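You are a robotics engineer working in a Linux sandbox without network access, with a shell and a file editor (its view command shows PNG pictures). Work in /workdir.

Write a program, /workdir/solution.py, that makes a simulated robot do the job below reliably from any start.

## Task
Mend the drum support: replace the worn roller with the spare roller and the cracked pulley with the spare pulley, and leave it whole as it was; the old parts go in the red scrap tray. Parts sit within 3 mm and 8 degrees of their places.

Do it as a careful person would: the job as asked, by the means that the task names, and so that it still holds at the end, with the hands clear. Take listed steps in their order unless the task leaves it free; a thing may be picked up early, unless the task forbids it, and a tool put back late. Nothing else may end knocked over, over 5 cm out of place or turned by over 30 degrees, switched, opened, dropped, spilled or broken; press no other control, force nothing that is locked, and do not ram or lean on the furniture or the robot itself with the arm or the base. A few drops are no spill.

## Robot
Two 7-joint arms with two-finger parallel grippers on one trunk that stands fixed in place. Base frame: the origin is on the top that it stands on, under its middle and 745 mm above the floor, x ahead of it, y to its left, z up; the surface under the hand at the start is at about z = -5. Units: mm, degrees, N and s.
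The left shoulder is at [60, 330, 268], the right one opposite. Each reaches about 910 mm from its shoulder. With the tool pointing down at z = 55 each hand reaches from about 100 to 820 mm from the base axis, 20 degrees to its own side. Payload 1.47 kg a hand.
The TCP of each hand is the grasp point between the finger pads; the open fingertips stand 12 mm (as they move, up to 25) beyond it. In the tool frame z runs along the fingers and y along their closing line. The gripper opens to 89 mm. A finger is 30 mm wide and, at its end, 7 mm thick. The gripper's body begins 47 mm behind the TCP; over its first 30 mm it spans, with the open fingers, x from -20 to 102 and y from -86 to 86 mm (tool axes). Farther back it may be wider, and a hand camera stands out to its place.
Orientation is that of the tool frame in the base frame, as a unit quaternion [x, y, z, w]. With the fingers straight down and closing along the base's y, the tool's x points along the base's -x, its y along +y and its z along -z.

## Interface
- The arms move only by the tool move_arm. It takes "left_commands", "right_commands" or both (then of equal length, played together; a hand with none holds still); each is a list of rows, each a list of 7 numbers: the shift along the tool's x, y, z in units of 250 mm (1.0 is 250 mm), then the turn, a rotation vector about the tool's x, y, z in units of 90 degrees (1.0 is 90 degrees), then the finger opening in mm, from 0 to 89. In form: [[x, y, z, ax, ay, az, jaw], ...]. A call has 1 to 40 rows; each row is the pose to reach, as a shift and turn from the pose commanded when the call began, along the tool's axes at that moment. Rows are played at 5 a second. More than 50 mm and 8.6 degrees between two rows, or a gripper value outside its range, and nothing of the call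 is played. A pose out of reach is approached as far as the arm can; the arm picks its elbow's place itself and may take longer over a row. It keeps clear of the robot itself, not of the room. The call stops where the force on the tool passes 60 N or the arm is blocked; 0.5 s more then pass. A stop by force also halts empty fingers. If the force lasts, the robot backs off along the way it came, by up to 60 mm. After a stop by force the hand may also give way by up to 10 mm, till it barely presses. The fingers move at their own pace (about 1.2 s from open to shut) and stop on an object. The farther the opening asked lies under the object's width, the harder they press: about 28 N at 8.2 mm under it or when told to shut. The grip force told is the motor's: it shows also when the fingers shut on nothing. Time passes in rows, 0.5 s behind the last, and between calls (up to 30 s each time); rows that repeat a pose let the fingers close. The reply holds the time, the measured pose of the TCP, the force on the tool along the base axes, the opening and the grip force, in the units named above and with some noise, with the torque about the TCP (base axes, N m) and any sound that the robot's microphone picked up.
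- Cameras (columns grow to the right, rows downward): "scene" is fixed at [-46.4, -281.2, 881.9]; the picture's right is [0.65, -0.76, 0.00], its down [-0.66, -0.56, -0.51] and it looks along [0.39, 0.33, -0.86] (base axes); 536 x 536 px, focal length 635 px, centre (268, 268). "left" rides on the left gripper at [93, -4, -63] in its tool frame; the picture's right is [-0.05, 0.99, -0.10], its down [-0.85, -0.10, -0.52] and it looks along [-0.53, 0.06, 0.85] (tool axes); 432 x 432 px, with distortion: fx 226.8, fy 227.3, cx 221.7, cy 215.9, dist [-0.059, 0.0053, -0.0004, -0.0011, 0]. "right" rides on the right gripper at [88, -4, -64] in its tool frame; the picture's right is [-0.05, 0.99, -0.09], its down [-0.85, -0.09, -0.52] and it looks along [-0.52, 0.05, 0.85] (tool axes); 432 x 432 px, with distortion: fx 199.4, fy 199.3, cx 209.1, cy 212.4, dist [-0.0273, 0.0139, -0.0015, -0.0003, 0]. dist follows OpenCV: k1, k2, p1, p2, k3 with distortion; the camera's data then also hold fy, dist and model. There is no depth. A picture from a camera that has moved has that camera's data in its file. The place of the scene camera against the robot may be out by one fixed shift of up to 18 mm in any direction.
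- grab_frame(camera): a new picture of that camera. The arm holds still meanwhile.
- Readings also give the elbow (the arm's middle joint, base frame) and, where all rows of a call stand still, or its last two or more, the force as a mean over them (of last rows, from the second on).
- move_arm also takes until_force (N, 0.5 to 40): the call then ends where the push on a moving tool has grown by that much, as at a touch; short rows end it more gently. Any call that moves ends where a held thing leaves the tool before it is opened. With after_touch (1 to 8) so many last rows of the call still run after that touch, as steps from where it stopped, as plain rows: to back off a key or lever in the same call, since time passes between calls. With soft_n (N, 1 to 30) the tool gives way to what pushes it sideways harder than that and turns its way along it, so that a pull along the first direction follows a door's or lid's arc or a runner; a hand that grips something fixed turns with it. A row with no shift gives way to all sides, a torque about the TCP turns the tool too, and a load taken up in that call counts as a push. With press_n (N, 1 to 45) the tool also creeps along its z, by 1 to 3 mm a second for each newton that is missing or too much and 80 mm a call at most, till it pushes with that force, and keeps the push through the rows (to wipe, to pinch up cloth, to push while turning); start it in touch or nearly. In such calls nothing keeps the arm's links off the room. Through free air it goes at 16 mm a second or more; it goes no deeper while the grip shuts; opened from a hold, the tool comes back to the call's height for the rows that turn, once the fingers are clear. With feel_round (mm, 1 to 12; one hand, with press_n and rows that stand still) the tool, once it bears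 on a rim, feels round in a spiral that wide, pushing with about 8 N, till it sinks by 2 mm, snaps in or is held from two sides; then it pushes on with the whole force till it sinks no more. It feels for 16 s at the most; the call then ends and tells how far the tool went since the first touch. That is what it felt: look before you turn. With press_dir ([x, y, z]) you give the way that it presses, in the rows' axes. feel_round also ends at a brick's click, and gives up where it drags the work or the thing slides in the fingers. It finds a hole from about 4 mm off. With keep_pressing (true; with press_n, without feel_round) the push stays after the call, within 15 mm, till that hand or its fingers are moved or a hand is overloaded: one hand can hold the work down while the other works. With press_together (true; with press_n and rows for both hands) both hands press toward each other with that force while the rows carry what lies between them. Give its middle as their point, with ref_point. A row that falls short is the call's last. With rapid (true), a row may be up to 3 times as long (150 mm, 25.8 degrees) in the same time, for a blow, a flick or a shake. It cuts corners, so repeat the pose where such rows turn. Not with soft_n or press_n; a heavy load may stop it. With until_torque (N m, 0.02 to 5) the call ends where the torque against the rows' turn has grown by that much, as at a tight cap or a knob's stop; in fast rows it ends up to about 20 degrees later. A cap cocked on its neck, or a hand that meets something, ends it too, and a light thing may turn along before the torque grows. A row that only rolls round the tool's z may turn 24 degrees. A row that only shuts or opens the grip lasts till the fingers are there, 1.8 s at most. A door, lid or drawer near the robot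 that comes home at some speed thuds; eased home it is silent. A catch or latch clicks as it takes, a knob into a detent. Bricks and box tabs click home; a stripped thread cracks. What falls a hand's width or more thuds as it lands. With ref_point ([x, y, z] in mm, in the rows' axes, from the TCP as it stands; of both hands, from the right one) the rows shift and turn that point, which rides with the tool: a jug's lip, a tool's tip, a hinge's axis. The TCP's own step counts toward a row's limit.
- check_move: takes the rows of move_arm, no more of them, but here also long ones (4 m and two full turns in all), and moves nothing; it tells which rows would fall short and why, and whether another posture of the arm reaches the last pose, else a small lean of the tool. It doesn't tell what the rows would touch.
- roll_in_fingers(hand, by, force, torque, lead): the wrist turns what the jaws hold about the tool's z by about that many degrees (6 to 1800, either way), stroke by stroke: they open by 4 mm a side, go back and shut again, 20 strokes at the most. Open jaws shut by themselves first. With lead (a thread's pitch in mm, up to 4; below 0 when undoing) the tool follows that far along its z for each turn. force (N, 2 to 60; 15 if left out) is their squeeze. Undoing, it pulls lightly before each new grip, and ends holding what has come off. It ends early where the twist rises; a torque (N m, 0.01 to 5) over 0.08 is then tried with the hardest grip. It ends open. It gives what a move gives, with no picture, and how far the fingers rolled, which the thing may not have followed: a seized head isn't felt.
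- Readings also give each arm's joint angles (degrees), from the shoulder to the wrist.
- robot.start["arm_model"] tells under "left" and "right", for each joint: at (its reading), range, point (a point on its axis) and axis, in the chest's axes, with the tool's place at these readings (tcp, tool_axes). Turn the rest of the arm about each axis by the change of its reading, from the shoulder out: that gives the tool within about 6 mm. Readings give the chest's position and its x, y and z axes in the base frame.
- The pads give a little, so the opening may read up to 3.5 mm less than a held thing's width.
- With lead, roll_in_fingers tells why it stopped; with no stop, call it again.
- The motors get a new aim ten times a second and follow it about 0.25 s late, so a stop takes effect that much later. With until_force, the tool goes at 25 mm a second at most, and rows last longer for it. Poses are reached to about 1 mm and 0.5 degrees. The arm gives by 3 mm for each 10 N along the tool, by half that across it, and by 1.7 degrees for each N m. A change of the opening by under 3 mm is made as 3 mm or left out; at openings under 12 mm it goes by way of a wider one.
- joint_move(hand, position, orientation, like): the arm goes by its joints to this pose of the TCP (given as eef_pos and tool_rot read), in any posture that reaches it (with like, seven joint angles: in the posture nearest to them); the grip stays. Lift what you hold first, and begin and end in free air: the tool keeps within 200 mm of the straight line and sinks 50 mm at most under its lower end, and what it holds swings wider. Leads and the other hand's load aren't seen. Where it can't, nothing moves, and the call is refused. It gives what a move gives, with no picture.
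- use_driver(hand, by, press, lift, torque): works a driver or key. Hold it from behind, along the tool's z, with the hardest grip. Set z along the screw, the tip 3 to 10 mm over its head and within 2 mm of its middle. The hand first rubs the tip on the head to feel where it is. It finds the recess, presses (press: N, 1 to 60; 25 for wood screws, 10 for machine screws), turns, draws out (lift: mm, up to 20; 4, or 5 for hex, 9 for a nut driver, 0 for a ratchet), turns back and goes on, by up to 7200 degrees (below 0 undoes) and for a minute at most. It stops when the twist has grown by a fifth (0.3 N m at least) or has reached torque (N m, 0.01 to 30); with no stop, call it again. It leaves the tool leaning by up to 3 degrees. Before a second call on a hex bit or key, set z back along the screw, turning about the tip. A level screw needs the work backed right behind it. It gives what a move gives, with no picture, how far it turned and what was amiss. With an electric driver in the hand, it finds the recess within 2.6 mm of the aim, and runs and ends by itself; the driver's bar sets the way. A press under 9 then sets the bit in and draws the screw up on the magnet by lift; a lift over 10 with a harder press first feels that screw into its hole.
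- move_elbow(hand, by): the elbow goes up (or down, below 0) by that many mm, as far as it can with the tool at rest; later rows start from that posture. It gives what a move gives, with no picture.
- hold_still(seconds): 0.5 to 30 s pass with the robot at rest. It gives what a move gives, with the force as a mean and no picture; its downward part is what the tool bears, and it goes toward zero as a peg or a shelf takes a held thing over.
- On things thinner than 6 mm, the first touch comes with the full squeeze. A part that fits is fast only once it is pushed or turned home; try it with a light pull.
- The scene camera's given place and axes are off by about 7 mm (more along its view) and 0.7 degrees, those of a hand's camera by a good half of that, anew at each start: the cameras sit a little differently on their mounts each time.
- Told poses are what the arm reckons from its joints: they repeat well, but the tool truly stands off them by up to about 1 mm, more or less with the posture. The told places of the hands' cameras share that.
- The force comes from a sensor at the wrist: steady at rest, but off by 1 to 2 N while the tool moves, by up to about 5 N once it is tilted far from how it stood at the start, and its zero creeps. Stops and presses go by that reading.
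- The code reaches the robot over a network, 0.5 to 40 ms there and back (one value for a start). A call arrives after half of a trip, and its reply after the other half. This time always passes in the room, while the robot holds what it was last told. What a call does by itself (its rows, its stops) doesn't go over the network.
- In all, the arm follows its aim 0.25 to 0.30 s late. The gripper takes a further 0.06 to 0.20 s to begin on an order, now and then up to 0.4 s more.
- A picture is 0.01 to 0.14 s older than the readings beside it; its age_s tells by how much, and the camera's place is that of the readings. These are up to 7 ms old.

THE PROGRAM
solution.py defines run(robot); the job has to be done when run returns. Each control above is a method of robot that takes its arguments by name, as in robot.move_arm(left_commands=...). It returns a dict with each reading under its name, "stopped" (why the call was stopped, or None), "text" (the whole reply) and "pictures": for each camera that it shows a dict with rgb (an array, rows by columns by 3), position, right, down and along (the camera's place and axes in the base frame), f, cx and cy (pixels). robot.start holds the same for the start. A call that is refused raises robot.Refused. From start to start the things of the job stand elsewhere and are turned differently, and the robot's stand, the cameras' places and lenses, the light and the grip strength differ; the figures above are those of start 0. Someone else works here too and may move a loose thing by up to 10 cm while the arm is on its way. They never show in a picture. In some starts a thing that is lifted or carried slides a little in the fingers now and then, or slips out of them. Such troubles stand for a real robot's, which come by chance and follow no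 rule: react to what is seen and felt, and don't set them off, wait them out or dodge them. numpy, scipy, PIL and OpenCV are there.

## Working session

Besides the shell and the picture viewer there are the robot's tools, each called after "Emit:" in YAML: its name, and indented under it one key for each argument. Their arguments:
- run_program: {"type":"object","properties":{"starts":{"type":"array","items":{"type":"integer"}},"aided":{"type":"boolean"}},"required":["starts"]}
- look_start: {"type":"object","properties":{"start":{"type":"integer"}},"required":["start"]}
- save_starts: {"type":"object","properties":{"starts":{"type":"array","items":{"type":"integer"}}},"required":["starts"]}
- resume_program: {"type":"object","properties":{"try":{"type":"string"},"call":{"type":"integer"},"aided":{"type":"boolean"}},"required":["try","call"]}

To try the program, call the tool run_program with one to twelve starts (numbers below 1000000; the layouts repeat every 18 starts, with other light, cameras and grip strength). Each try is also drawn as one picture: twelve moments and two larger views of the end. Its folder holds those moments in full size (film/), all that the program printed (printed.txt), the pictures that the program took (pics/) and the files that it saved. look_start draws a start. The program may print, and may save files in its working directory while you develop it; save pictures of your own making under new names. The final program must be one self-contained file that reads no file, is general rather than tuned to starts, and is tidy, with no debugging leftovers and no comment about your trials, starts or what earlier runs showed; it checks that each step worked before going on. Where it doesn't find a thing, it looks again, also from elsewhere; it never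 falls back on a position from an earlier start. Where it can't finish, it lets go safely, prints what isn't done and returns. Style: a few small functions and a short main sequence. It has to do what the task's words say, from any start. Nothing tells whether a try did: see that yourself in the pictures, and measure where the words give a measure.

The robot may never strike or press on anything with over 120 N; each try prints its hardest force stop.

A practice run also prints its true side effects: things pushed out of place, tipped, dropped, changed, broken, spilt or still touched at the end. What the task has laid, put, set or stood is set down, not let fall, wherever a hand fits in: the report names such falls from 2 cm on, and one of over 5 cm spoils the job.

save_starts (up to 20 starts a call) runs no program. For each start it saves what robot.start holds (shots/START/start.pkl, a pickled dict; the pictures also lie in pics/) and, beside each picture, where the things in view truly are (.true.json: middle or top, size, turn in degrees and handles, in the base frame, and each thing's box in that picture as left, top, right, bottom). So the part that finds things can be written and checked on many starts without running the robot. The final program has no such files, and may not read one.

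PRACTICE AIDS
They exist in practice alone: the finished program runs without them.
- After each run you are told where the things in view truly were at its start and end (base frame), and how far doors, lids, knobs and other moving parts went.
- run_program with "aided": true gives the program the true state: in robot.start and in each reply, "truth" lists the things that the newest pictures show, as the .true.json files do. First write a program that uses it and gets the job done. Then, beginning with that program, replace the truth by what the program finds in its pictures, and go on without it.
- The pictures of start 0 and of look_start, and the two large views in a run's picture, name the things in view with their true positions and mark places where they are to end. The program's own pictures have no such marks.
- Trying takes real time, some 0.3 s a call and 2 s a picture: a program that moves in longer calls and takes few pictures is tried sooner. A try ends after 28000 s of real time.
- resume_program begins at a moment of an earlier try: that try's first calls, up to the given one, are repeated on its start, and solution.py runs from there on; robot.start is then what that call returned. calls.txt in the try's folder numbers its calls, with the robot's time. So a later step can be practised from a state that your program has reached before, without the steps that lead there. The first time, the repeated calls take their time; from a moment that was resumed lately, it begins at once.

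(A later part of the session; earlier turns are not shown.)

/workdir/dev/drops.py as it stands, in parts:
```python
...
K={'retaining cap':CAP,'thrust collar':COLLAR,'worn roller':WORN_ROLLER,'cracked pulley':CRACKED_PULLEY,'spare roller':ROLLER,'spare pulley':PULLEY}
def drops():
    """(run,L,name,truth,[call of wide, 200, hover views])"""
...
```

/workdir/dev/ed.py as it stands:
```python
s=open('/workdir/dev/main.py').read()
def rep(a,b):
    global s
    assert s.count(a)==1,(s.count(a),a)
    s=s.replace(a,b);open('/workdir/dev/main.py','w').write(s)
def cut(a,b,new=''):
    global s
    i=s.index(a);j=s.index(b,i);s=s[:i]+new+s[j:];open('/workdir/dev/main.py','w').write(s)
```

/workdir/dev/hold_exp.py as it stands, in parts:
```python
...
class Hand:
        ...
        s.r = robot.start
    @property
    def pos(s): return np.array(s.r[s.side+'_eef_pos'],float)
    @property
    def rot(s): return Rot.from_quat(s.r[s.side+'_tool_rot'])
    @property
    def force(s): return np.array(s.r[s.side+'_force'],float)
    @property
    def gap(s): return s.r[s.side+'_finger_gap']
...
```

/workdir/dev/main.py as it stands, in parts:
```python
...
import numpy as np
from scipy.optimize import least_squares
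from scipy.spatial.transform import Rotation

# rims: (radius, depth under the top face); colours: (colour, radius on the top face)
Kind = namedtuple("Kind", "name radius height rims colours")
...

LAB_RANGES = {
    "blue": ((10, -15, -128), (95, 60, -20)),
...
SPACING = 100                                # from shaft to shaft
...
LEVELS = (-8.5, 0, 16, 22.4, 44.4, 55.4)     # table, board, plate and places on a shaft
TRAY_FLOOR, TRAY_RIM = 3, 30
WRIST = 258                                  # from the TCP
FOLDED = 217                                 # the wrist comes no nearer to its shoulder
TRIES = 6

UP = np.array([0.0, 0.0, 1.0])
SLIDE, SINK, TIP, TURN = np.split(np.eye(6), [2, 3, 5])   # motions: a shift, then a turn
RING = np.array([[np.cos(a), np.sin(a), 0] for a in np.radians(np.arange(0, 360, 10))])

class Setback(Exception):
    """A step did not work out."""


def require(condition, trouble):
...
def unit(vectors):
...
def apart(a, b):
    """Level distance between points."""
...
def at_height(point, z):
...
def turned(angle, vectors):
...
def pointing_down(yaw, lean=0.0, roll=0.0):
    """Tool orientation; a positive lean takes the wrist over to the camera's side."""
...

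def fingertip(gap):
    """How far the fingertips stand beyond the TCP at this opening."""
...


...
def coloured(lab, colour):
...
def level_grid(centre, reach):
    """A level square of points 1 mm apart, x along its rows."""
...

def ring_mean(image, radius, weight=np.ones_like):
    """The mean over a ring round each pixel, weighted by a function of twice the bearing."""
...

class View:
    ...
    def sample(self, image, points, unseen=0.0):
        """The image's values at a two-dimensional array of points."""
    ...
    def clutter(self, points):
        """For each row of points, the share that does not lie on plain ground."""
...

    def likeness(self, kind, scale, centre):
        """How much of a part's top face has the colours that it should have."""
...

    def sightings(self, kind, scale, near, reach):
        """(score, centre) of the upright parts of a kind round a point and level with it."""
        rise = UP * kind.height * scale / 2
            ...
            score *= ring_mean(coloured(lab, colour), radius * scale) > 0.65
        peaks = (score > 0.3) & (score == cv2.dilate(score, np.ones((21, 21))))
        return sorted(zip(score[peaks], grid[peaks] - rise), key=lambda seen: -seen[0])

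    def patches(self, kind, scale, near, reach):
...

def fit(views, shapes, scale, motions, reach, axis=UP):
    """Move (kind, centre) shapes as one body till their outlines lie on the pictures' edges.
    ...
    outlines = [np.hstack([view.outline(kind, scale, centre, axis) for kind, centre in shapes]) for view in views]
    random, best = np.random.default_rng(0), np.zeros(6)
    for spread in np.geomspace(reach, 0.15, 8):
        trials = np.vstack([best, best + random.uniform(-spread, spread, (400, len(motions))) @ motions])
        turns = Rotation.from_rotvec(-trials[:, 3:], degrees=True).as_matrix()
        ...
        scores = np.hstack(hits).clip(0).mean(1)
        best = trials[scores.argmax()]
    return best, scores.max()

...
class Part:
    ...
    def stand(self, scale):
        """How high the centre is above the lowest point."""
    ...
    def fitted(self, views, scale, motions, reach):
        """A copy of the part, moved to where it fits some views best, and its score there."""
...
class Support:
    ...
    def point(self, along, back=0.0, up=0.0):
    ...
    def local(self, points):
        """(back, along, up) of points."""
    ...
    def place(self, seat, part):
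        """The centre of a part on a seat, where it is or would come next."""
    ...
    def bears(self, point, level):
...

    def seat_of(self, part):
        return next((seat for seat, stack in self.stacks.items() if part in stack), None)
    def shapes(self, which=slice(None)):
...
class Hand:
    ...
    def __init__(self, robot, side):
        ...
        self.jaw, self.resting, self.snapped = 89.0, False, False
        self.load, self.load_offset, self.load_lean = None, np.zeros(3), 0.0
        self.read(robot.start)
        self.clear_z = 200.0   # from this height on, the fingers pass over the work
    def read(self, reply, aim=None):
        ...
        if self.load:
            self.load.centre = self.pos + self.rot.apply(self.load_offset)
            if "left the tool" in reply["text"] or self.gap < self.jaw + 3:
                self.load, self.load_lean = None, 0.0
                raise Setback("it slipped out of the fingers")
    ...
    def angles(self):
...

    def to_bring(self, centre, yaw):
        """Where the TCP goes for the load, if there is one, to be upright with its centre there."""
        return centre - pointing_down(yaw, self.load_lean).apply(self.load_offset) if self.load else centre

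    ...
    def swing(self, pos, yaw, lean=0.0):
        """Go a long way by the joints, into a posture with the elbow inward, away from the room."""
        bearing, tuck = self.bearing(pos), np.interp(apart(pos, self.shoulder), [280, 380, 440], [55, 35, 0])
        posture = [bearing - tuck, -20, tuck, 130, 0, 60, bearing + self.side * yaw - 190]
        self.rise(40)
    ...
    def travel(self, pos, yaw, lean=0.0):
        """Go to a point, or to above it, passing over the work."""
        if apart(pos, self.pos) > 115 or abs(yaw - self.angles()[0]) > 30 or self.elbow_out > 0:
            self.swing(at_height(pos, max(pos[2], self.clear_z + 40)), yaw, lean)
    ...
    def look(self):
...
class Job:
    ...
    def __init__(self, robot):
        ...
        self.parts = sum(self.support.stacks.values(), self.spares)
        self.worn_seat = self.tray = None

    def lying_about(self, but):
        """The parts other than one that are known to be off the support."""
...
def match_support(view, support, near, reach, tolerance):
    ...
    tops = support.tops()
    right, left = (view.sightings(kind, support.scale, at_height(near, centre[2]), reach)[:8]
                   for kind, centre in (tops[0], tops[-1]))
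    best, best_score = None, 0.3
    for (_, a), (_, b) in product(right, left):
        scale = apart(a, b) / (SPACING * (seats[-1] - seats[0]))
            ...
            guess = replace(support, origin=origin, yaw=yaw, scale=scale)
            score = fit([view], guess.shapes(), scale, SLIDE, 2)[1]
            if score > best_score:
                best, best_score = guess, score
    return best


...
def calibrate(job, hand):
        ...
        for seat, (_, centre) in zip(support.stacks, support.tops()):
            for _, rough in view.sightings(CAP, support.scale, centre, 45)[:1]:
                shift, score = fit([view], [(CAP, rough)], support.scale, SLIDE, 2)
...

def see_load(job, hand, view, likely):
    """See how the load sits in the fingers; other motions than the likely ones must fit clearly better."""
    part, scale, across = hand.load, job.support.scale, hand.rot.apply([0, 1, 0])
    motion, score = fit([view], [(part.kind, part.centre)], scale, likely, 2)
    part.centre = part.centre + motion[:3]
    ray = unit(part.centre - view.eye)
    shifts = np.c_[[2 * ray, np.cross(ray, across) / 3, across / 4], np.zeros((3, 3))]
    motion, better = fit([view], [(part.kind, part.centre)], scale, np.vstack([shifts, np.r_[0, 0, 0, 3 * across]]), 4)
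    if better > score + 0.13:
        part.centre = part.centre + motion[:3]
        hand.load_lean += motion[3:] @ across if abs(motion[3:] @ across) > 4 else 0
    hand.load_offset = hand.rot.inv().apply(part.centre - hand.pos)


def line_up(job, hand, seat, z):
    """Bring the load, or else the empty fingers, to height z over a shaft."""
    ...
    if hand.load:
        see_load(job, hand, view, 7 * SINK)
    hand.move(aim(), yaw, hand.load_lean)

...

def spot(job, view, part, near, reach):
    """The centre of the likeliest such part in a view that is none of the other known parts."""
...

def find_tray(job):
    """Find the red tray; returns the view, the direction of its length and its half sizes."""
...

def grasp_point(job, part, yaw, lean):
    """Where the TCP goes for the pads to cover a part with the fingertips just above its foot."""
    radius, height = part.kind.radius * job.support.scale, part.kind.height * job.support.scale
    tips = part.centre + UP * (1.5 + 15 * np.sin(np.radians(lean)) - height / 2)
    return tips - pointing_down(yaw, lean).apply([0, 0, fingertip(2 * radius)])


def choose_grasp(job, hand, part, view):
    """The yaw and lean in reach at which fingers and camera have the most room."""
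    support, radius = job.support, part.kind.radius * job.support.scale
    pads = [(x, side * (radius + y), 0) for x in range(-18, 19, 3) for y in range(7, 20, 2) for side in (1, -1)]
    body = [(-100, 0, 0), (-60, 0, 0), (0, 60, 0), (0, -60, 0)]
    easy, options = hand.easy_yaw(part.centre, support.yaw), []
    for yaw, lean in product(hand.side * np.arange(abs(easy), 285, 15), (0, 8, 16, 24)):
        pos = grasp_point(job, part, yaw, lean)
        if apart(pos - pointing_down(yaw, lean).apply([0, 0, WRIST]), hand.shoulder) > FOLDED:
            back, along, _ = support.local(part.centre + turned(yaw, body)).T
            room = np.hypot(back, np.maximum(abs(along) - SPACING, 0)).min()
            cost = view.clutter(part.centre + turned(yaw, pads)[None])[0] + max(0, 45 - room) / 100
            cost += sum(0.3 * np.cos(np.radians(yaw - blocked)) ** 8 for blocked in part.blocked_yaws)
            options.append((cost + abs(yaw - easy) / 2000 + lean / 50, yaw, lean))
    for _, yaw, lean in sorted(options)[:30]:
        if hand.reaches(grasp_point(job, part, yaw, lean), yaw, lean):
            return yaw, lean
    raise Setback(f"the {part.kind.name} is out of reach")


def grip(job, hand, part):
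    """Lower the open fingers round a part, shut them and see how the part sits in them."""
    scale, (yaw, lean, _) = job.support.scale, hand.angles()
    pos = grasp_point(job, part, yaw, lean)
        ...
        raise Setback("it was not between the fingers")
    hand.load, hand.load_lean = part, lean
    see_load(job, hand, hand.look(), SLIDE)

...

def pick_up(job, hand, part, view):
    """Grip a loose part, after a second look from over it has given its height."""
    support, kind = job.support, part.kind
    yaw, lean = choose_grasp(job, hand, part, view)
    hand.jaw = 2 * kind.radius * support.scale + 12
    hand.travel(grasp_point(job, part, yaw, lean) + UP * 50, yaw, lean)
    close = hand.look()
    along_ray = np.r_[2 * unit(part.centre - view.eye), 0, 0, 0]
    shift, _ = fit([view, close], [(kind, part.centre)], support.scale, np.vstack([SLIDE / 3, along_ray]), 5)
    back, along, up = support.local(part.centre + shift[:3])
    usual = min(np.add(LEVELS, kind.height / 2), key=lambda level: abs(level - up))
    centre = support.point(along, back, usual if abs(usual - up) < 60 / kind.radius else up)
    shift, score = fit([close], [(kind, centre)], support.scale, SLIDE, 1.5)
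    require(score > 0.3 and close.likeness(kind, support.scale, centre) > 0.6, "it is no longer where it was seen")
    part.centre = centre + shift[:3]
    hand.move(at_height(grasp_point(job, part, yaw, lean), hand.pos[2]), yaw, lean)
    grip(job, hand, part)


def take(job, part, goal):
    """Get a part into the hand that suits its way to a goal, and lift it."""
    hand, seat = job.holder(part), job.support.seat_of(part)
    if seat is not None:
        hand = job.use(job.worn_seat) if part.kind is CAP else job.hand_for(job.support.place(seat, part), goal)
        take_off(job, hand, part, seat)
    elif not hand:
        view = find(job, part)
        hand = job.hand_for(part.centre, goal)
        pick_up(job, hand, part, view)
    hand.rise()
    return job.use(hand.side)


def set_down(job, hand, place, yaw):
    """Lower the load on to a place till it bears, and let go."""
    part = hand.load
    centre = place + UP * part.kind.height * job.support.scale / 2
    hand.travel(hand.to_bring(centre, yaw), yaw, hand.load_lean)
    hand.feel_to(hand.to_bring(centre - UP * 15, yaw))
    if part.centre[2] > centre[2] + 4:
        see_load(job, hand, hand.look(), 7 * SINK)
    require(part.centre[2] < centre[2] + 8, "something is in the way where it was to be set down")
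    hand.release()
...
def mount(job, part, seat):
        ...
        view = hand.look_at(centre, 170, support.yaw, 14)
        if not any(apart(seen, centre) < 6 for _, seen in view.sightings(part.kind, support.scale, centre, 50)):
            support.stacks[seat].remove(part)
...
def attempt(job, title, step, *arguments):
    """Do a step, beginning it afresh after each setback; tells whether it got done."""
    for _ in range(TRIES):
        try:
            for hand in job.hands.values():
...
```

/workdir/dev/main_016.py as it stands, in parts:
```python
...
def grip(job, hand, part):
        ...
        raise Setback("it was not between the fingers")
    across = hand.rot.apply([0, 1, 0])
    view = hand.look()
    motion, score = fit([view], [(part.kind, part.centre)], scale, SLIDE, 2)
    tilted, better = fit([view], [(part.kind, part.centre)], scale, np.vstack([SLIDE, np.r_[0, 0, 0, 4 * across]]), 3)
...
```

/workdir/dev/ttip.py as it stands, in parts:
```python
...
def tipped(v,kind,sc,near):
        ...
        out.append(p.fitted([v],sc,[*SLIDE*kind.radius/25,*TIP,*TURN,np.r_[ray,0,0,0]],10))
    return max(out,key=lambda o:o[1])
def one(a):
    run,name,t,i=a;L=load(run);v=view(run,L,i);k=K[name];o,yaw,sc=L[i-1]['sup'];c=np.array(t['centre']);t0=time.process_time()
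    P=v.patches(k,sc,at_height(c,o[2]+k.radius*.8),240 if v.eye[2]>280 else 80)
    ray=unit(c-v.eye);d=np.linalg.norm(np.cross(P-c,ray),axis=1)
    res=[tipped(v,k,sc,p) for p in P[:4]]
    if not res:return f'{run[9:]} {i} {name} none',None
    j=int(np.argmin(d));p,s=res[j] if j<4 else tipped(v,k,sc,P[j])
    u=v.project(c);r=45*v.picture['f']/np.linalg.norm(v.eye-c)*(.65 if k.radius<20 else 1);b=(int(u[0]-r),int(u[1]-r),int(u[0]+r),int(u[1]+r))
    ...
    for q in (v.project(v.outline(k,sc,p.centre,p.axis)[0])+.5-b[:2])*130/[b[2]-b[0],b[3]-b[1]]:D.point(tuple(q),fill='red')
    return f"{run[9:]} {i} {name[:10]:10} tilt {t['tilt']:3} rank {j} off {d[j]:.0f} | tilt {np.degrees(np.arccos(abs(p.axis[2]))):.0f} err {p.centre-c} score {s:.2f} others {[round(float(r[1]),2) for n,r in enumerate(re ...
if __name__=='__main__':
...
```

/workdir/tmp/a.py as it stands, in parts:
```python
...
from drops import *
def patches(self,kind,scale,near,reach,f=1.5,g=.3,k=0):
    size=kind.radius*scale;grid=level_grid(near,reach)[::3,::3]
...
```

```bash
cd /workdir && cat > tmp/e.py <<'E'
import sys; sys.path[:0]=['dev']
from ed import *
cut('''    def patches(self''','''def fit(''','''    def blobs(self, kind, scale, near, reach):
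        """Places round a point where something of a part's colour and size stands out, best first."""
        grid, size = level_grid(near, reach)[::3, ::3], kind.radius * scale / 3
        lab = self.sample(self.lab, grid, unseen=(-9, 0, 0))
        mask = np.max([coloured(lab, colour) for colour, _ in kind.colours], 0)
        lab, mask = (cv2.GaussianBlur(image, (0, 0), 0.3 * size) for image in (lab, mask))
        around = [np.roll(lab, shift, (0, 1)) for shift in np.round(RING[::2, :2] * 1.5 * size).astype(int)]
        score = np.linalg.norm(lab - around, axis=3).min(0) * (mask > 0.5)
        return peaks(grid, score, 9, 11)

    def outline(self, kind, scale, centre, axis):
        """Points on the visible edges of a part, and the edges' directions there."""
        face, normal, ring = self.near_face(kind, scale, centre, axis)
        side_on = normal @ unit(self.eye - centre) < 0.55
        points, tangents = [], []
        for radius, depth in np.array(kind.rims[-2:] if side_on else kind.rims) * scale:
            outward = ring[(ring @ (self.eye - face) > radius) | (depth == 0)]
            points.append(face - normal * depth + outward * radius)
            tangents.append(np.cross(normal, outward))
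        if side_on:
            flank = unit(np.cross(normal, self.eye - centre)) * kind.waist * scale
            points += [np.linspace(face, 2 * centre - face, 18)[3:-3] + side * flank for side in (1, -1)]
            tangents += [normal] * 24
        return np.vstack(points), np.vstack(tangents)


''')
cut('''    def likeness(self''','''    def sightings(''','''    def near_face(self, kind, scale, centre, axis):
        """Middle, normal and spokes of the flat face that a part turns to the camera."""
        normal = axis if axis @ (self.eye - centre) > 0 else -axis
        spokes = Rotation.align_vectors([normal], [UP])[0].apply(RING)
        return centre + normal * kind.height * scale / 2, normal, spokes

    def likeness(self, part, scale):
        """How much of a part's face, or else of its side, has the colours that it should have."""
        face, normal, ring = self.near_face(part.kind, scale, part.centre, part.axis)
        samples = [(colour, face + ring * radius * scale) for colour, radius in part.kind.colours]
        if normal @ unit(self.eye - part.centre) < 0.55:
            front = ring[ring @ unit(self.eye - part.centre) > 0.4]
            samples = [(samples[-1][0], part.centre + front * part.kind.waist * scale)]
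        return min(coloured(self.sample(self.lab, points[None]), colour).mean() for colour, points in samples)

''')
rep('''        """(score, centre) of the upright parts of a kind round a point and level with it."""''','''        """Centres of the upright parts of a kind round a point and level with it, best first."""''')
rep('''        peaks = (score > 0.3) & (score == cv2.dilate(score, np.ones((21, 21))))
        return sorted(zip(score[peaks], grid[peaks] - rise), key=lambda seen: -seen[0])
''','''        return peaks(grid, score, 0.3, 21) - rise
''')
rep('''def ring_mean(''','''def peaks(grid, score, least, window):
    """The grid points at the eight highest local peaks of a score."""
    found = (score > least) & (score == cv2.dilate(score, np.ones((window, window))))
    return grid[found][np.argsort(-score[found])[:8]]


def ring_mean(''')
rep('at_height(near, centre[2]), reach)[:8]','at_height(near, centre[2]), reach)')
rep('for (_, a), (_, b) in product(right, left):','for a, b in product(right, left):')
rep('for _, rough in view.sightings','for rough in view.sightings')
rep('for _, seen in view.sightings','for seen in view.sightings')
cut('# rims: (radius','LAB_RANGES','''# waist: radius at half height; rims: (radius, depth under the top face), the outer two last;
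# colours: (colour, radius on the top face), the outer one last
Kind = namedtuple("Kind", "name radius height waist rims colours")
ROLLER_SHAPE = 29, 22, 28.7, ((8.5, 0), (20.5, 0), (28.5, 0), (28.7, 18.5))
PULLEY_SHAPE = 26, 22, 22, ((6.4, 0), (25.8, 0), (25.8, 21))
CAP = Kind("cap", 15, 20, 14.7, ((14.7, 0), (14.7, 19)), (("blue", 10),))
COLLAR = Kind("collar", 12.5, 11, 12.2, ((6.3, 0), (12.2, 0), (12.2, 10)), (("brass", 9.5),))
ROLLER = Kind("sound roller", *ROLLER_SHAPE, (("white", 16), ("black", 25)))
WORN_ROLLER = Kind("worn roller", *ROLLER_SHAPE, (("brown", 14), ("brown", 25)))
PULLEY = Kind("sound pulley", *PULLEY_SHAPE, (("white", 13), ("white", 23)))
CRACKED_PULLEY = Kind("cracked pulley", *PULLEY_SHAPE, (("yellow", 20),))

''')
E
python3 tmp/e.py
python3 - <<'E'
s=open('dev/ttip.py').read()
s=s.replace('v.patches(','v.blobs(').replace("    return max(out,key=lambda o:o[1])","    return max([(p,s*(v.likeness(p,sc)>.7)) for p,s in out],key=lambda o:o[1])")
s=s.replace("res=[tipped(v,k,sc,p) for p in P[:4]]","res=[tipped(v,k,sc,p) for p in P]").replace(" if j<4 else tipped(v,k,sc,P[j])","")
s=s.replace("    ray=unit(c-v.eye);d=","    O=[np.array(x['centre']) for x in L[i-1]['r']['truth'] if x['name'][-6:]==name[-6:] and np.linalg.norm(x['centre']-c)>8];S=Support(o,yaw,sc,{})\n    P=np.array([p for p in P if S.local(p)[0]<150 and all(np.linalg.norm(np.cross(x-p,unit(p-v.eye)))>18 for x in O)]).reshape(-1,3)\n    ray=unit(c-v.eye);d=")
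s=s.replace("if n!=j]","if n!=j and r[1]>.3]")
open('dev/ttip.py','w').write(s)
E
OMP_NUM_THREADS=1 OPENBLAS_NUM_THREADS=1 python3 dev/ttip.py
```

```text
24 119 thrust col tilt  90 rank 0 off 6 | tilt 40 err [  6.9   3.3 -13.8] score 0.56 others [0.51, 0.38, 0.42, 0.43] 4s
24 125 thrust col tilt  90 rank 0 off 2 | tilt 89 err [ 0.3 -0.1  2.6] score 0.55 others [0.34, 0.41] 2s
24 180 retaining  tilt 128 rank 1 off 17 | tilt 24 err [ -4.1 -10.3   6.5] score 0.54 others [0.36] 1s
24 185 retaining  tilt 128 rank 1 off 15 | tilt 15 err [-2.9 -1.7 11.5] score 0.55 others [0.57] 1s
27 113 thrust col tilt  90 rank 0 off 4 | tilt 32 err [ 2.5  4.1 -7.7] score 0.71 others [0.42, 0.37, 0.46, 0.31] 3s
27 118 thrust col tilt  90 rank 0 off 4 | tilt 89 err [  3.2   2.3 -10.7] score 0.67 others [0.45, 0.38, 0.33, 0.43, 0.36] 3s
27 269 spare pull tilt  90 rank 0 off 5 | tilt 90 err [-1.   1.2  7.6] score 0.62 others [0.53, 0.43] 4s
27 273 spare pull tilt  90 rank 0 off 4 | tilt 87 err [ 1.3 -1.3 -1.4] score 0.68 others [0.48, 0.46, 0.45] 2s
30 85 retaining  tilt  90 rank 0 off 3 | tilt 31 err [-2.9 -2.5 10.2] score 0.87 others [] 0s
30 90 retaining  tilt  90 rank 0 off 1 | tilt 89 err [0.1 0.8 0.9] score 0.75 others [] 0s
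30 140 worn rolle tilt  24 rank 1 off 13 | tilt 21 err [  3.1   8.5 -15.8] score 0.71 others [0.47, 0.51, 0.31] 5s
30 145 worn rolle tilt  24 rank 0 off 11 | tilt 26 err [-0.9 -0.6  6.2] score 0.60 others [0.52, 0.32] 2s
30 199 cracked pu tilt  28 rank 0 off 7 | tilt 16 err [-2.8  1.5  1.4] score 0.80 others [] 1s
30 204 cracked pu tilt  28 rank 0 off 8 | tilt 26 err [ 0.2  0.8 -1.2] score 0.80 others [] 0s
30 233 spare roll tilt  35 rank 5 off 59 | tilt 33 err [-49.9  52.2 -27.1] score 0.00 others [0.34, 0.35] 5s
30 237 spare roll tilt  35 rank 4 off 4 | tilt 32 err [ 0.5  0.1 -0.6] score 0.74 others [] 4s
30 263 spare pull tilt 152 rank 0 off 7 | tilt 23 err [ 0.3 -0.7 -1.3] score 0.69 others [0.44, 0.45] 4s
30 269 spare pull tilt 152 rank 0 off 5 | tilt 29 err [0.4 0.5 0.7] score 0.75 others [0.4, 0.45] 2s
32 118 thrust col tilt  90 rank 0 off 2 | tilt 41 err [  4.2   1.3 -14.2] score 0.65 others [0.46, 0.49, 0.39, 0.42] 4s
32 124 thrust col tilt  90 rank 0 off 1 | tilt 90 err [ 1.8 -0.1 -5.4] score 0.66 others [0.57, 0.37] 2s
32 149 worn rolle tilt  90 rank 2 off 6 | tilt 87 err [  4.4   5.7 -10.3] score 0.65 others [0.52, 0.34] 5s
32 154 worn rolle tilt  90 rank 0 off 7 | tilt 89 err [ 0.5 -1.7  4.2] score 0.66 others [0.34] 3s
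32 181 retaining  tilt  90 rank 0 off 2 | tilt 23 err [ 2.1  3.9 -8.9] score 0.76 others [] 0s
32 186 retaining  tilt  90 rank 0 off 5 | tilt 86 err [-1.3  0.8  2.9] score 0.74 others [] 0s
32 241 spare roll tilt  41 rank 3 off 18 | tilt 46 err [-1.1 -0.1 -3.7] score 0.57 others [0.41, 0.38] 5s
32 246 spare roll tilt  41 rank 0 off 25 | tilt 39 err [-2.  -1.8  1.9] score 0.69 others [0.43, 0.31, 0.37] 5s
34 192 cracked pu tilt  26 rank 0 off 12 | tilt 27 err [-0.2  0.5  1.2] score 0.80 others [] 0s
34 197 cracked pu tilt  26 rank 0 off 11 | tilt 28 err [ 0.2 -0.9  1.8] score 0.78 others [] 0s
34 224 spare roll tilt  90 rank 0 off 86 | tilt 90 err [-27.5  78.3  -5.3] score 0.37 others [0.33, 0.44] 5s
34 229 spare roll tilt  90 rank 0 off 11 | tilt 89 err [ 2.9 -2.2  0.1] score 0.56 others [] 2s
35 85 retaining  tilt  90 rank 0 off 3 | tilt 23 err [-4.7 -6.7 16.1] score 0.77 others [] 0s
35 90 retaining  tilt  90 rank 0 off 1 | tilt 89 err [ 0.7 -0.4  3.6] score 0.77 others [] 0s
35 177 retaining  tilt  90 rank 0 off 3 | tilt 27 err [-1.8  0.7  8. ] score 0.77 others [] 0s
35 183 retaining  tilt  90 rank 0 off 1 | tilt 89 err [ 0.7 -0.7  2.7] score 0.75 others [] 0s
35 239 spare roll tilt  90 rank 5 off 13 | tilt 85 err [1.3 1.1 5.3] score 0.51 others [0.58] 5s
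35 243 spare roll tilt  90 rank 0 off 14 | tilt 85 err [2.  2.  6.8] score 0.50 others [] 2s
```

View /workdir/tmp/m.png

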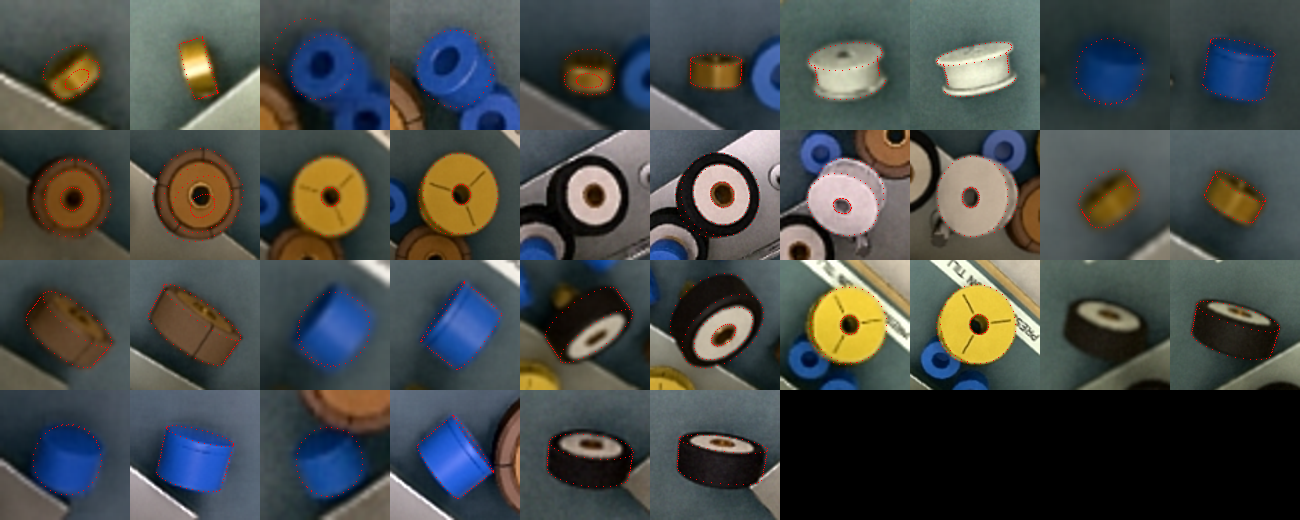

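```bash
cd /workdir && cat > tmp/a.py <<'E'
import sys,time; sys.path[:0]=['dev']
from drops import *
def up(v,k,S,c):
    b=0
    for level in LEVELS:
        for x in v.sightings(k,S.scale,at_height(c,S.point(0,up=level+k.height/2)[2]),60):
            if S.bears(x,level) and np.linalg.norm(np.cross(x-c,unit(c-v.eye)))<15:b=max(b,fit([v],[(k,x)],S.scale,SLIDE,1.5)[1])
    return b
BORE=CAP._replace(rims=((6.3,0),))
for run,L,name,t,calls in drops():
    i=calls[1];v=view(run,L,i);S=Support(*L[i-1]['sup'],{});c=np.array(t['centre'])
    print(name[:10],t['tilt'],'%.2f'%up(v,K[name],S,c),'bore %.2f'%fit([v],[(BORE,c)],S.scale,SLIDE,2)[1] if K[name] is CAP and t['tilt']==180 else '',end='; ')
print();D={}
for run in sorted(r[5:] for r in glob.glob('runs/017*')):
    L=load(run);I=[i+1 for i,e in enumerate(L) if e['call']=='grab_frame' and L[min(i+1,len(L)-1)]['call']=='check_move']
    for i in I:
        j=next(j for j in range(i,len(L)) if L[j]['where'].endswith('pick_up>look'));p=np.array(L[j-1]['r'][side(L[j])+'_eef_pos'])
        t=min([t for t in L[i-1]['r']['truth'] if t['name'] in K],key=lambda t:apart(np.array(t['centre']),p));v=view(run,L,i);S=Support(*L[i-1]['sup'],{});c=np.array(t['centre'])
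        D.setdefault(t['name'],[]).append(int(100*up(v,K[t['name']],S,c)))
        if K[t['name']] is CAP:D.setdefault('bore',[]).append(int(100*fit([v],[(BORE,c)],S.scale,SLIDE,2)[1]))
for k in D:print(k,sorted(D[k]))
E
python3 tmp/a.py
```

```text
retaining  180 0.89 bore 0.86; thrust col 90 0.40 ; worn rolle 0 0.63 ; retaining  128 0.51 ; spare roll 0 0.76 ; spare pull 0 0.74 ; retaining  180 0.86 bore 0.86; thrust col 90 0.36 ; worn rolle 0 0.69 ; retaining  180 0.86 bore 0.85; cracked pu 0 0.85 ; spare roll 177 0.44 ; spare pull 90 0.00 ; retaining  90 0.55 ; thrust col 0 0.85 ; worn rolle 24 0.54 ; retaining  180 0.86 bore 0.87; cracked pu 28 0.66 ; spare roll 35 0.48 ; spare pull 152 0.54 ; retaining  180 0.85 bore 0.89; thrust col 90 0.38 ; worn rolle 90 0.00 ; retaining  90 0.46 ; cracked pu 0 0.83 ; spare roll 41 0.00 ; retaining  180 0.83 bore 0.77; thrust col 0 0.65 ; retaining  180 0.90 bore 0.81; cracked pu 26 0.59 ; spare roll 90 0.00 ; retaining  90 0.50 ; thrust col 180 0.84 ; worn rolle 0 0.62 ; retaining  90 0.41 ; cracked pu 180 0.83 ; spare roll 90 0.00 ; spare pull 180 0.67 ; 
spare roller [77, 77, 78, 78, 79, 79, 79, 80, 81, 81, 81]
cracked pulley [82]
spare pulley [68, 74, 78, 79, 79, 79, 79, 80, 80, 81, 82]
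thrust collar [81, 81, 82, 82, 83, 83, 84, 85, 86]
retaining cap [86, 86, 87, 87, 87, 87, 88, 88, 88, 88, 88, 88, 88, 88, 88, 88, 88, 88, 89]
bore [7, 8, 8, 10, 10, 10, 10, 11, 11, 11, 11, 12, 13, 13, 13, 15, 16, 16, 17]
```

```bash
cd /workdir && cat > tmp/e.py <<'E'
import sys; sys.path[:0]=['dev']
import ed
from ed import *
rep('''COLLAR = Kind(''','''CAP_BORE = CAP._replace(waist=6.3, rims=((6.3, 0),))
COLLAR = Kind(''')
rep('''TRIES = 6
''','''LEAN_RANGE = (-42, 24)                       # within it the gripper's body clears the bench
TRIES = 8
''')
rep('''

class Setback''','''AXES = [Rotation.from_euler("yz", [tilt, bearing], degrees=True).apply(UP)   # spread over all ways to lie
        for tilt, end, step in ((0, 1, 1), (20, 360, 45), (45, 360, 24), (90, 180, 20))
        for bearing in range(0, end, step)]


class Setback''')
rep('''def fingertip(gap):''','''def righting(axis):
    """For a part's axis in the tool frame: the lean that stands it up best, and the tilt that is left."""
    lean = (np.degrees(np.arctan2(-axis[0], -axis[2])) + 225) % 360 - 225
    return np.clip(lean, *LEAN_RANGE), abs(lean - np.clip(lean, *LEAN_RANGE))


def best(scored):
    """The (thing, score) with the highest score."""
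    return max(scored, key=lambda pair: pair[1])


def fingertip(gap):''')
rep('''    random, best = np.random.default_rng(0), np.zeros(6)''','''    random, motion = np.random.default_rng(0), np.zeros(6)''')
rep('''np.vstack([best, best + random''','''np.vstack([motion, motion + random''')
rep('''        best = trials[scores.argmax()]
    return best, scores.max()''','''        motion = trials[scores.argmax()]
    return motion, scores.max()''')
rep('''    best, best_score = None, 0.3
''','''    guesses = [(None, 0.3)]
''')
rep('''            score = fit([view], guess.shapes(), scale, SLIDE, 2)[1]
            if score > best_score:
                best, best_score = guess, score
    return best
''','''            guesses.append((guess, fit([view], guess.shapes(), scale, SLIDE, 2)[1]))
    return best(guesses)[0]
''')
rep('''    def seat_of(self''','''    def hits(self, points):
        """Which points lie in the plate, the flange at its back, a shaft or a mounted part."""
        back, along, up = self.local(points).T
        on_shaft = np.hypot(back, (along + SPACING / 2) % SPACING - SPACING / 2) < 9
        hit = (abs(along) < 158) & (abs(back - 6) < 49) & (up < np.select([on_shaft, back > 44], [72, 45], 14))
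        for kind, centre in self.shapes():
            hit |= (apart(points, centre) < kind.radius + 3) & (points[:, 2] < centre[2] + kind.height)
        return hit

    def seat_of(self''')
rep('''        self.load, self.load_offset, self.load_lean = None, np.zeros(3), 0.0
''','''        self.load = self.load_offset = self.load_axis = None   # its pose is kept in the tool frame
''')
rep('''            self.load.centre = self.pos + self.rot.apply(self.load_offset)
''','''            self.load.centre = self.pos + self.rot.apply(self.load_offset)
            self.load.axis = self.rot.apply(self.load_axis)
''')
ed.s=ed.s.replace('self.load, self.load_lean = None, 0.0','self.load = None')
rep('''    def to_bring(self, centre, yaw):
        """Where the TCP goes for the load, if there is one, to be upright with its centre there."""
''','''    @property
    def load_lean(self):
        return righting(self.load_axis)[0] if self.load else 0.0

    def to_bring(self, centre, yaw):
        """Where the TCP goes for the load, if there is one, to have its centre there."""
''')
rep('''        bearing, tuck = self.bearing(pos), np.interp(apart(pos, self.shoulder), [280, 380, 440], [55, 35, 0])
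''','''        wrist = pos - pointing_down(yaw, lean).apply([0, 0, WRIST])
        bearing, tuck = self.bearing(wrist), np.interp(apart(wrist, self.shoulder), [280, 380, 440], [55, 35, 0])
''')
rep('''        if apart(pos, self.pos) > 115 or abs(yaw - self.angles()[0]) > 30 or self.elbow_out > 0:''',
    '''        if apart(pos, self.pos) > 115 or abs([yaw, lean, 0] - self.angles()).max() > 30 or self.elbow_out > 0:''')
rep('''        self.worn_seat = self.tray = None
''','''        self.worn_seat = self.tray = None
        self.setbacks = 0   # in the present step
''')
cut('def see_load(','def line_up(','''def see_load(job, hand, view, likely):
    """See how the load sits in the fingers; other motions than the likely ones must fit clearly better."""
    part, scale, across = hand.load, job.support.scale, hand.rot.apply([0, 1, 0])
    ray = unit(part.centre - view.eye)
    any_way = block_diag([2 * ray, np.cross(ray, across) / 3, across / 4], 3 * across)
    moved, score = part.fitted([view], scale, likely, 2)
    tilted, tilted_score = moved.fitted([view], scale, any_way, 4)
    seen, _ = best([(part, 0.3), (moved, score), (tilted, tilted_score - 0.13)])
    part.centre = seen.centre
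    if np.linalg.norm(seen.axis - part.axis) > np.radians(4):
        part.axis = seen.axis
    hand.load_offset, hand.load_axis = hand.rot.inv().apply([part.centre - hand.pos, part.axis])


''')
rep('''from scipy.optimize''','''from scipy.linalg import block_diag
from scipy.optimize''')
rep('''        see_load(job, hand, view, 7 * SINK)
    hand.move(aim(), yaw, hand.load_lean)''','''        see_load(job, hand, view, 7 * SINK)
    hand.move(at_height(aim(), max(aim()[2], hand.pos[2])), yaw, hand.load_lean)''')
cut('def spot(','def find_tray(','''def best_pose(views, kind, scale, near):
    """A part near a point that stands, leans or lies as fits some views best, and its score."""
    ray = unit(near - views[0].eye)
    motions, poses = [*SLIDE * kind.radius / 25, np.r_[ray, 0, 0, 0], *TIP, *TURN], []
    for axis in AXES:
        part = Part(kind, axis=axis)
        part.centre = near + ray / ray[2] * (part.stand(scale) - 0.8 * kind.radius)
        part, score = part.fitted(views, scale, motions, 10)
        poses.append((part, score * (views[0].likeness(part, scale) > 0.7)))
    return best(poses)


def spot(job, view, part, near, reach):
    """The likeliest such part in a view that is none of the other known ones, or None."""
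    support, kind, scale = job.support, part.kind, job.support.scale
    others = [centre for other, centre in support.shapes() if other is kind]
    others += [other.centre for other in job.lying_about(but=part) if other.kind is kind]

    def unknown(finder, height):
        found = finder(kind, scale, at_height(near, support.point(0, up=height)[2]), reach)
        return [centre for centre in found if support.local(centre)[0] < BOARD_BACK
                and all(np.linalg.norm(np.cross(other - centre, unit(centre - view.eye))) > 18 for other in others)]

    seen = [(None, 0.42)]
    for level in LEVELS:
        seen += [Part(kind, centre).fitted([view], scale, SLIDE, 1.5)
                 for centre in unknown(view.sightings, level + kind.height / 2) if support.bears(centre, level)]
    if part.centre is not None and best(seen)[1] < 0.7:
        poses = [best_pose([view], kind, scale, centre) for centre in unknown(view.blobs, 0.8 * kind.radius)]
        seen += [(pose, score - 0.08) for pose, score in poses]
    return best(seen)[0]


def inspect(job, view, part):
    """A spotted part with its right way up, or None if a look along its axis does not bear it out."""
    support, scale = job.support, job.support.scale
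    if abs(part.axis[2]) < UPRIGHT:
        hand = job.hand_for(part.centre)
        turn = np.degrees(np.arctan2(part.axis[1], part.axis[0])) - hand.easy_yaw(part.centre, support.yaw)
        above, view = view, hand.look_at(part.centre, 170, support.yaw, 42, hand.side * turn % 180)
        part, score = best_pose([above, view], part.kind, scale, part.centre)
        if score < 0.42:
            return None
    part.axis = UP if abs(part.axis[2]) > UPRIGHT else part.axis * np.sign(part.axis[2])
    if part.kind is CAP:
        _, normal, _ = view.near_face(CAP, scale, part.centre, part.axis)
        _, bore_score = fit([view], [(CAP_BORE, part.centre)], scale, SLIDE, 2, part.axis)
        part.axis = -normal if bore_score > 0.45 else normal
    return part


def find(job, part):
    """Find a loose part; returns a view from above it."""
    support = job.support
    near = support.point(-300 * np.sign(support.local(job.tray)[1])) if part.centre is None else part.centre
    near = at_height(near, support.point(0, up=part.kind.height)[2])
    for view, aim in search(job, near, *((300, 22) if part.centre is None else (200, 14))):
        seen = spot(job, view, part, aim, 240)
        if seen and (apart(seen.centre, aim) > 25 or view.eye[2] - seen.centre[2] > 250):
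            view = job.hand_for(seen.centre).look_at(seen.centre, 200, support.yaw, 14)
            seen = spot(job, view, part, seen.centre, 80)
        seen = seen and inspect(job, view, seen)
        if seen:
            part.centre, part.axis = seen.centre, seen.axis
            return view
    raise Setback(f"the {part.kind.name} is not to be seen")


''')
rep('''TRAY_FLOOR, TRAY_RIM = 3, 30
''','''TRAY_FLOOR, TRAY_RIM = 3, 30
BOARD_BACK = 230                             # what shows farther behind the support is on the leaflet
UPRIGHT = np.cos(np.radians(14))
''')
cut('def grasp_point(','def grip(','''def grasp_point(job, part, yaw, lean):
    """Where the TCP goes for the pads to cover a part with the fingertips just above its foot."""
    scale, angle = job.support.scale, np.radians(abs(lean))
    past_centre = min((part.stand(scale) - 1.5 - 15 * np.sin(angle)) / np.cos(angle), 20)
    return part.centre + pointing_down(yaw, lean).apply(UP) * (past_centre - fingertip(2 * part.kind.radius * scale))


def choose_grasp(job, hand, part, view):
    """The yaw and lean in reach that leave the gripper most room and let it stand the part upright."""
    support, radius = job.support, part.kind.radius * job.support.scale
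    tips = [(x, side * (radius + y), fingertip(2 * radius))
            for x in range(-18, 19, 3) for y in range(5, 20, 2) for side in (1, -1)]
    body = [(x, y, -42) for x in range(-25, 116, 10) for y in range(-75, 76, 10)]
    easy, options = hand.easy_yaw(part.centre, support.yaw), []
    for yaw, lean in product(hand.side * np.arange(abs(easy) - 30, 300, 10), (0, 8, 16, *LEAN_RANGE)):
        pos, rot = grasp_point(job, part, yaw, lean), pointing_down(yaw, lean)
        if apart(pos - rot.apply([0, 0, WRIST]), hand.shoulder) > FOLDED:
            axis = rot.inv().apply(part.axis)
            cost = abs(yaw - easy) / 2000 + abs(lean) / 50 + righting(axis)[1] / 25 + 10 * axis[1] ** 2
            cost += view.clutter(part.centre + turned(yaw, tips)[None] * [1, 1, 0])[0]
            cost += 3 * support.hits(pos + rot.apply(tips)).mean() + support.hits(pos + rot.apply(body)).mean() ** 0.25
            cost += sum(0.3 * np.cos(np.radians(yaw - blocked)) ** 8 for blocked in part.blocked_yaws)
            options.append((cost, yaw, lean))
    for _, yaw, lean in sorted(options)[:30]:
        if hand.reaches(grasp_point(job, part, yaw, lean), yaw, lean):
            return yaw, lean
    raise Setback(f"the {part.kind.name} is out of reach")


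''')
rep('''    hand.load, hand.load_lean = part, lean
''','''    across = hand.rot.apply([0, 1, 0])
    hand.load, part.axis = part, unit(part.axis - across * (part.axis @ across))
''')
cut('def pick_up(','def set_down(','''def pick_up(job, hand, part, view):
    """Grip a loose part, after a second look from over it has given its height."""
    support, scale = job.support, job.support.scale
    yaw, lean = choose_grasp(job, hand, part, view)
    hand.jaw = 2 * part.kind.radius * scale + 12
    hand.travel(grasp_point(job, part, yaw, lean) + UP * 50, yaw, lean)
    close = hand.look()
    seen, _ = part.fitted([view, close], scale, [*SLIDE / 3, np.r_[2 * unit(part.centre - view.eye), 0, 0, 0]], 5)
    for level in LEVELS:
        usual = support.point(0, up=level)[2] + part.stand(scale)
        if abs(usual - seen.centre[2]) < min(60 / part.kind.radius, 3.5):
            seen.centre[2] = usual
    seen, score = seen.fitted([close], scale, SLIDE, 1.5)
    require(score > 0.3 and close.likeness(seen, scale) > 0.6, "it is no longer where it was seen")
    part.centre = seen.centre
    hand.move(at_height(grasp_point(job, part, yaw, lean), hand.pos[2]), yaw, lean)
    grip(job, hand, part)


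def take(job, part, goal):
    """Get a part into the hand that suits its way to a goal, and lift it."""
    hand, seat = job.holder(part), job.support.seat_of(part)
    if seat is not None:
        hand = job.use(job.worn_seat) if part.kind is CAP else job.hand_for(job.support.place(seat, part), goal)
        take_off(job, hand, part, seat)
    elif not hand:
        view = find(job, part)
        hand, tipped = job.hand_for(part.centre, goal), part.axis[2] < UPRIGHT
        pick_up(job, hand, part, view)
        if tipped:
            park(job, part)
            raise Setback("it had tipped and was first set down turned")
    hand.rise()
    return job.use(hand.side)


''')
rep('''    centre = place + UP * part.kind.height * job.support.scale / 2
    hand.travel(hand.to_bring(centre, yaw), yaw, hand.load_lean)
''','''    hand.travel(hand.to_bring(place, yaw), yaw, hand.load_lean)
    centre = place + UP * part.stand(job.support.scale)
''')
rep('''centre[2] + 8, "something is in the way where it was to be set down")''','''centre[2] + 8 + 3 * job.setbacks, "something is in the way of setting it down")''')
rep('''    for _ in range(TRIES):
''','''    for job.setbacks in range(TRIES):
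''')
E
python3 tmp/e.py; python3 -m pyflakes dev/main.py 2>&1 | head; awk 'length>120' dev/main.py; python3 - <<'E'
import sys; sys.path[:0]=['dev']
from tr import *
from main import *
for lean in (24,-42):
  for ax in ([0,0,1],[-1,0,0],[1,0,0],[0,0,-1]): print(lean,ax,righting(pointing_down(0,lean).inv().apply(ax)))
L=load('017_start40')
for i,e in enumerate(L):
    if 'right_elbow' in e['r'] and e['r']['right_elbow'][1]<-380 and side(e)=='right': print(i+1,e['where'][-35:],e['r']['right_elbow'],e['r']['right_eef_pos'],e['r']['right_joint angles'],L[i-1]['r'].get('right_joint angles'))
E
```

```text
python3.13: No module named pyflakes
24 [0, 0, 1] (np.float64(24.0), np.float64(0.0))
24 [-1, 0, 0] (np.float64(-42.0), np.float64(24.0))
24 [1, 0, 0] (np.float64(24.0), np.float64(90.0))
24 [0, 0, -1] (np.float64(-42.0), np.float64(114.00000000000003))
-42 [0, 0, 1] (np.float64(-42.0), np.float64(0.0))
-42 [-1, 0, 0] (np.float64(-42.0), np.float64(90.0))
-42 [1, 0, 0] (np.float64(24.0), np.float64(24.0))
-42 [0, 0, -1] (np.float64(-42.0), np.float64(180.0))
189 park>take>pick_up>travel>swing [-145.1, -397.0, 473.1] [175.0, -165.1, 151.2] [23.8, -55.6, 23.7, 168.0, 26.5, 72.9, 37.0] [6.2, -54.5, 38.0, 164.6, 33.0, 67.0, -123.7]
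190 park>take>pick_up>travel>move [-129.1, -392.0, 490.0] [174.4, -165.6, 111.0] [25.1, -50.7, 26.9, 172.7, 30.4, 63.6, 36.0] [23.8, -55.6, 23.7, 168.0, 26.5, 72.9, 37.0]
192 park>take>pick_up>move [-127.8, -390.9, 489.9] [174.3, -165.6, 110.9] [25.0, -50.5, 27.4, 172.5, 30.3, 63.7, 36.7] None
196 park>take>rise>move [-126.9, -390.9, 492.0] [174.8, -164.8, 111.5] [25.1, -50.2, 27.1, 172.3, 30.0, 63.6, 37.0] None
197 ark>set_down>travel>swing>rise>move [-143.0, -397.0, 475.0] [174.9, -164.6, 151.8] [24.0, -55.1, 23.8, 167.7, 26.1, 72.9, 38.0] [25.1, -50.2, 27.1, 172.3, 30.0, 63.6, 37.0]
239 mount>take>pick_up>grip>feel_to [-61.1, -464.8, 504.0] [250.0, -406.3, 27.2] [32.7, -40.6, -66.3, 173.9, -63.7, 50.7, -20.2] [-44.0, -52.4, 34.8, 172.8, 23.1, 59.4, -81.6]
240 mount>take>pick_up>grip>set_jaw [-61.1, -464.8, 504.0] [250.1, -406.6, 27.4] [32.7, -40.6, -66.2, 173.9, -63.8, 50.7, -20.4] [32.7, -40.6, -66.3, 173.9, -63.7, 50.7, -20.2]
242 mount>take>rise>move [-133.8, -472.0, 442.9] [249.3, -406.2, 111.7] [27.0, -60.6, -46.1, 170.3, -46.3, 74.7, -26.8] None
243 port>look_at>travel>swing>rise>move [-141.0, -477.1, 430.9] [249.8, -406.0, 151.2] [28.4, -64.3, -40.0, 165.9, -40.3, 82.4, -27.6] [27.0, -60.6, -46.1, 170.3, -46.3, 74.7, -26.8]
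```

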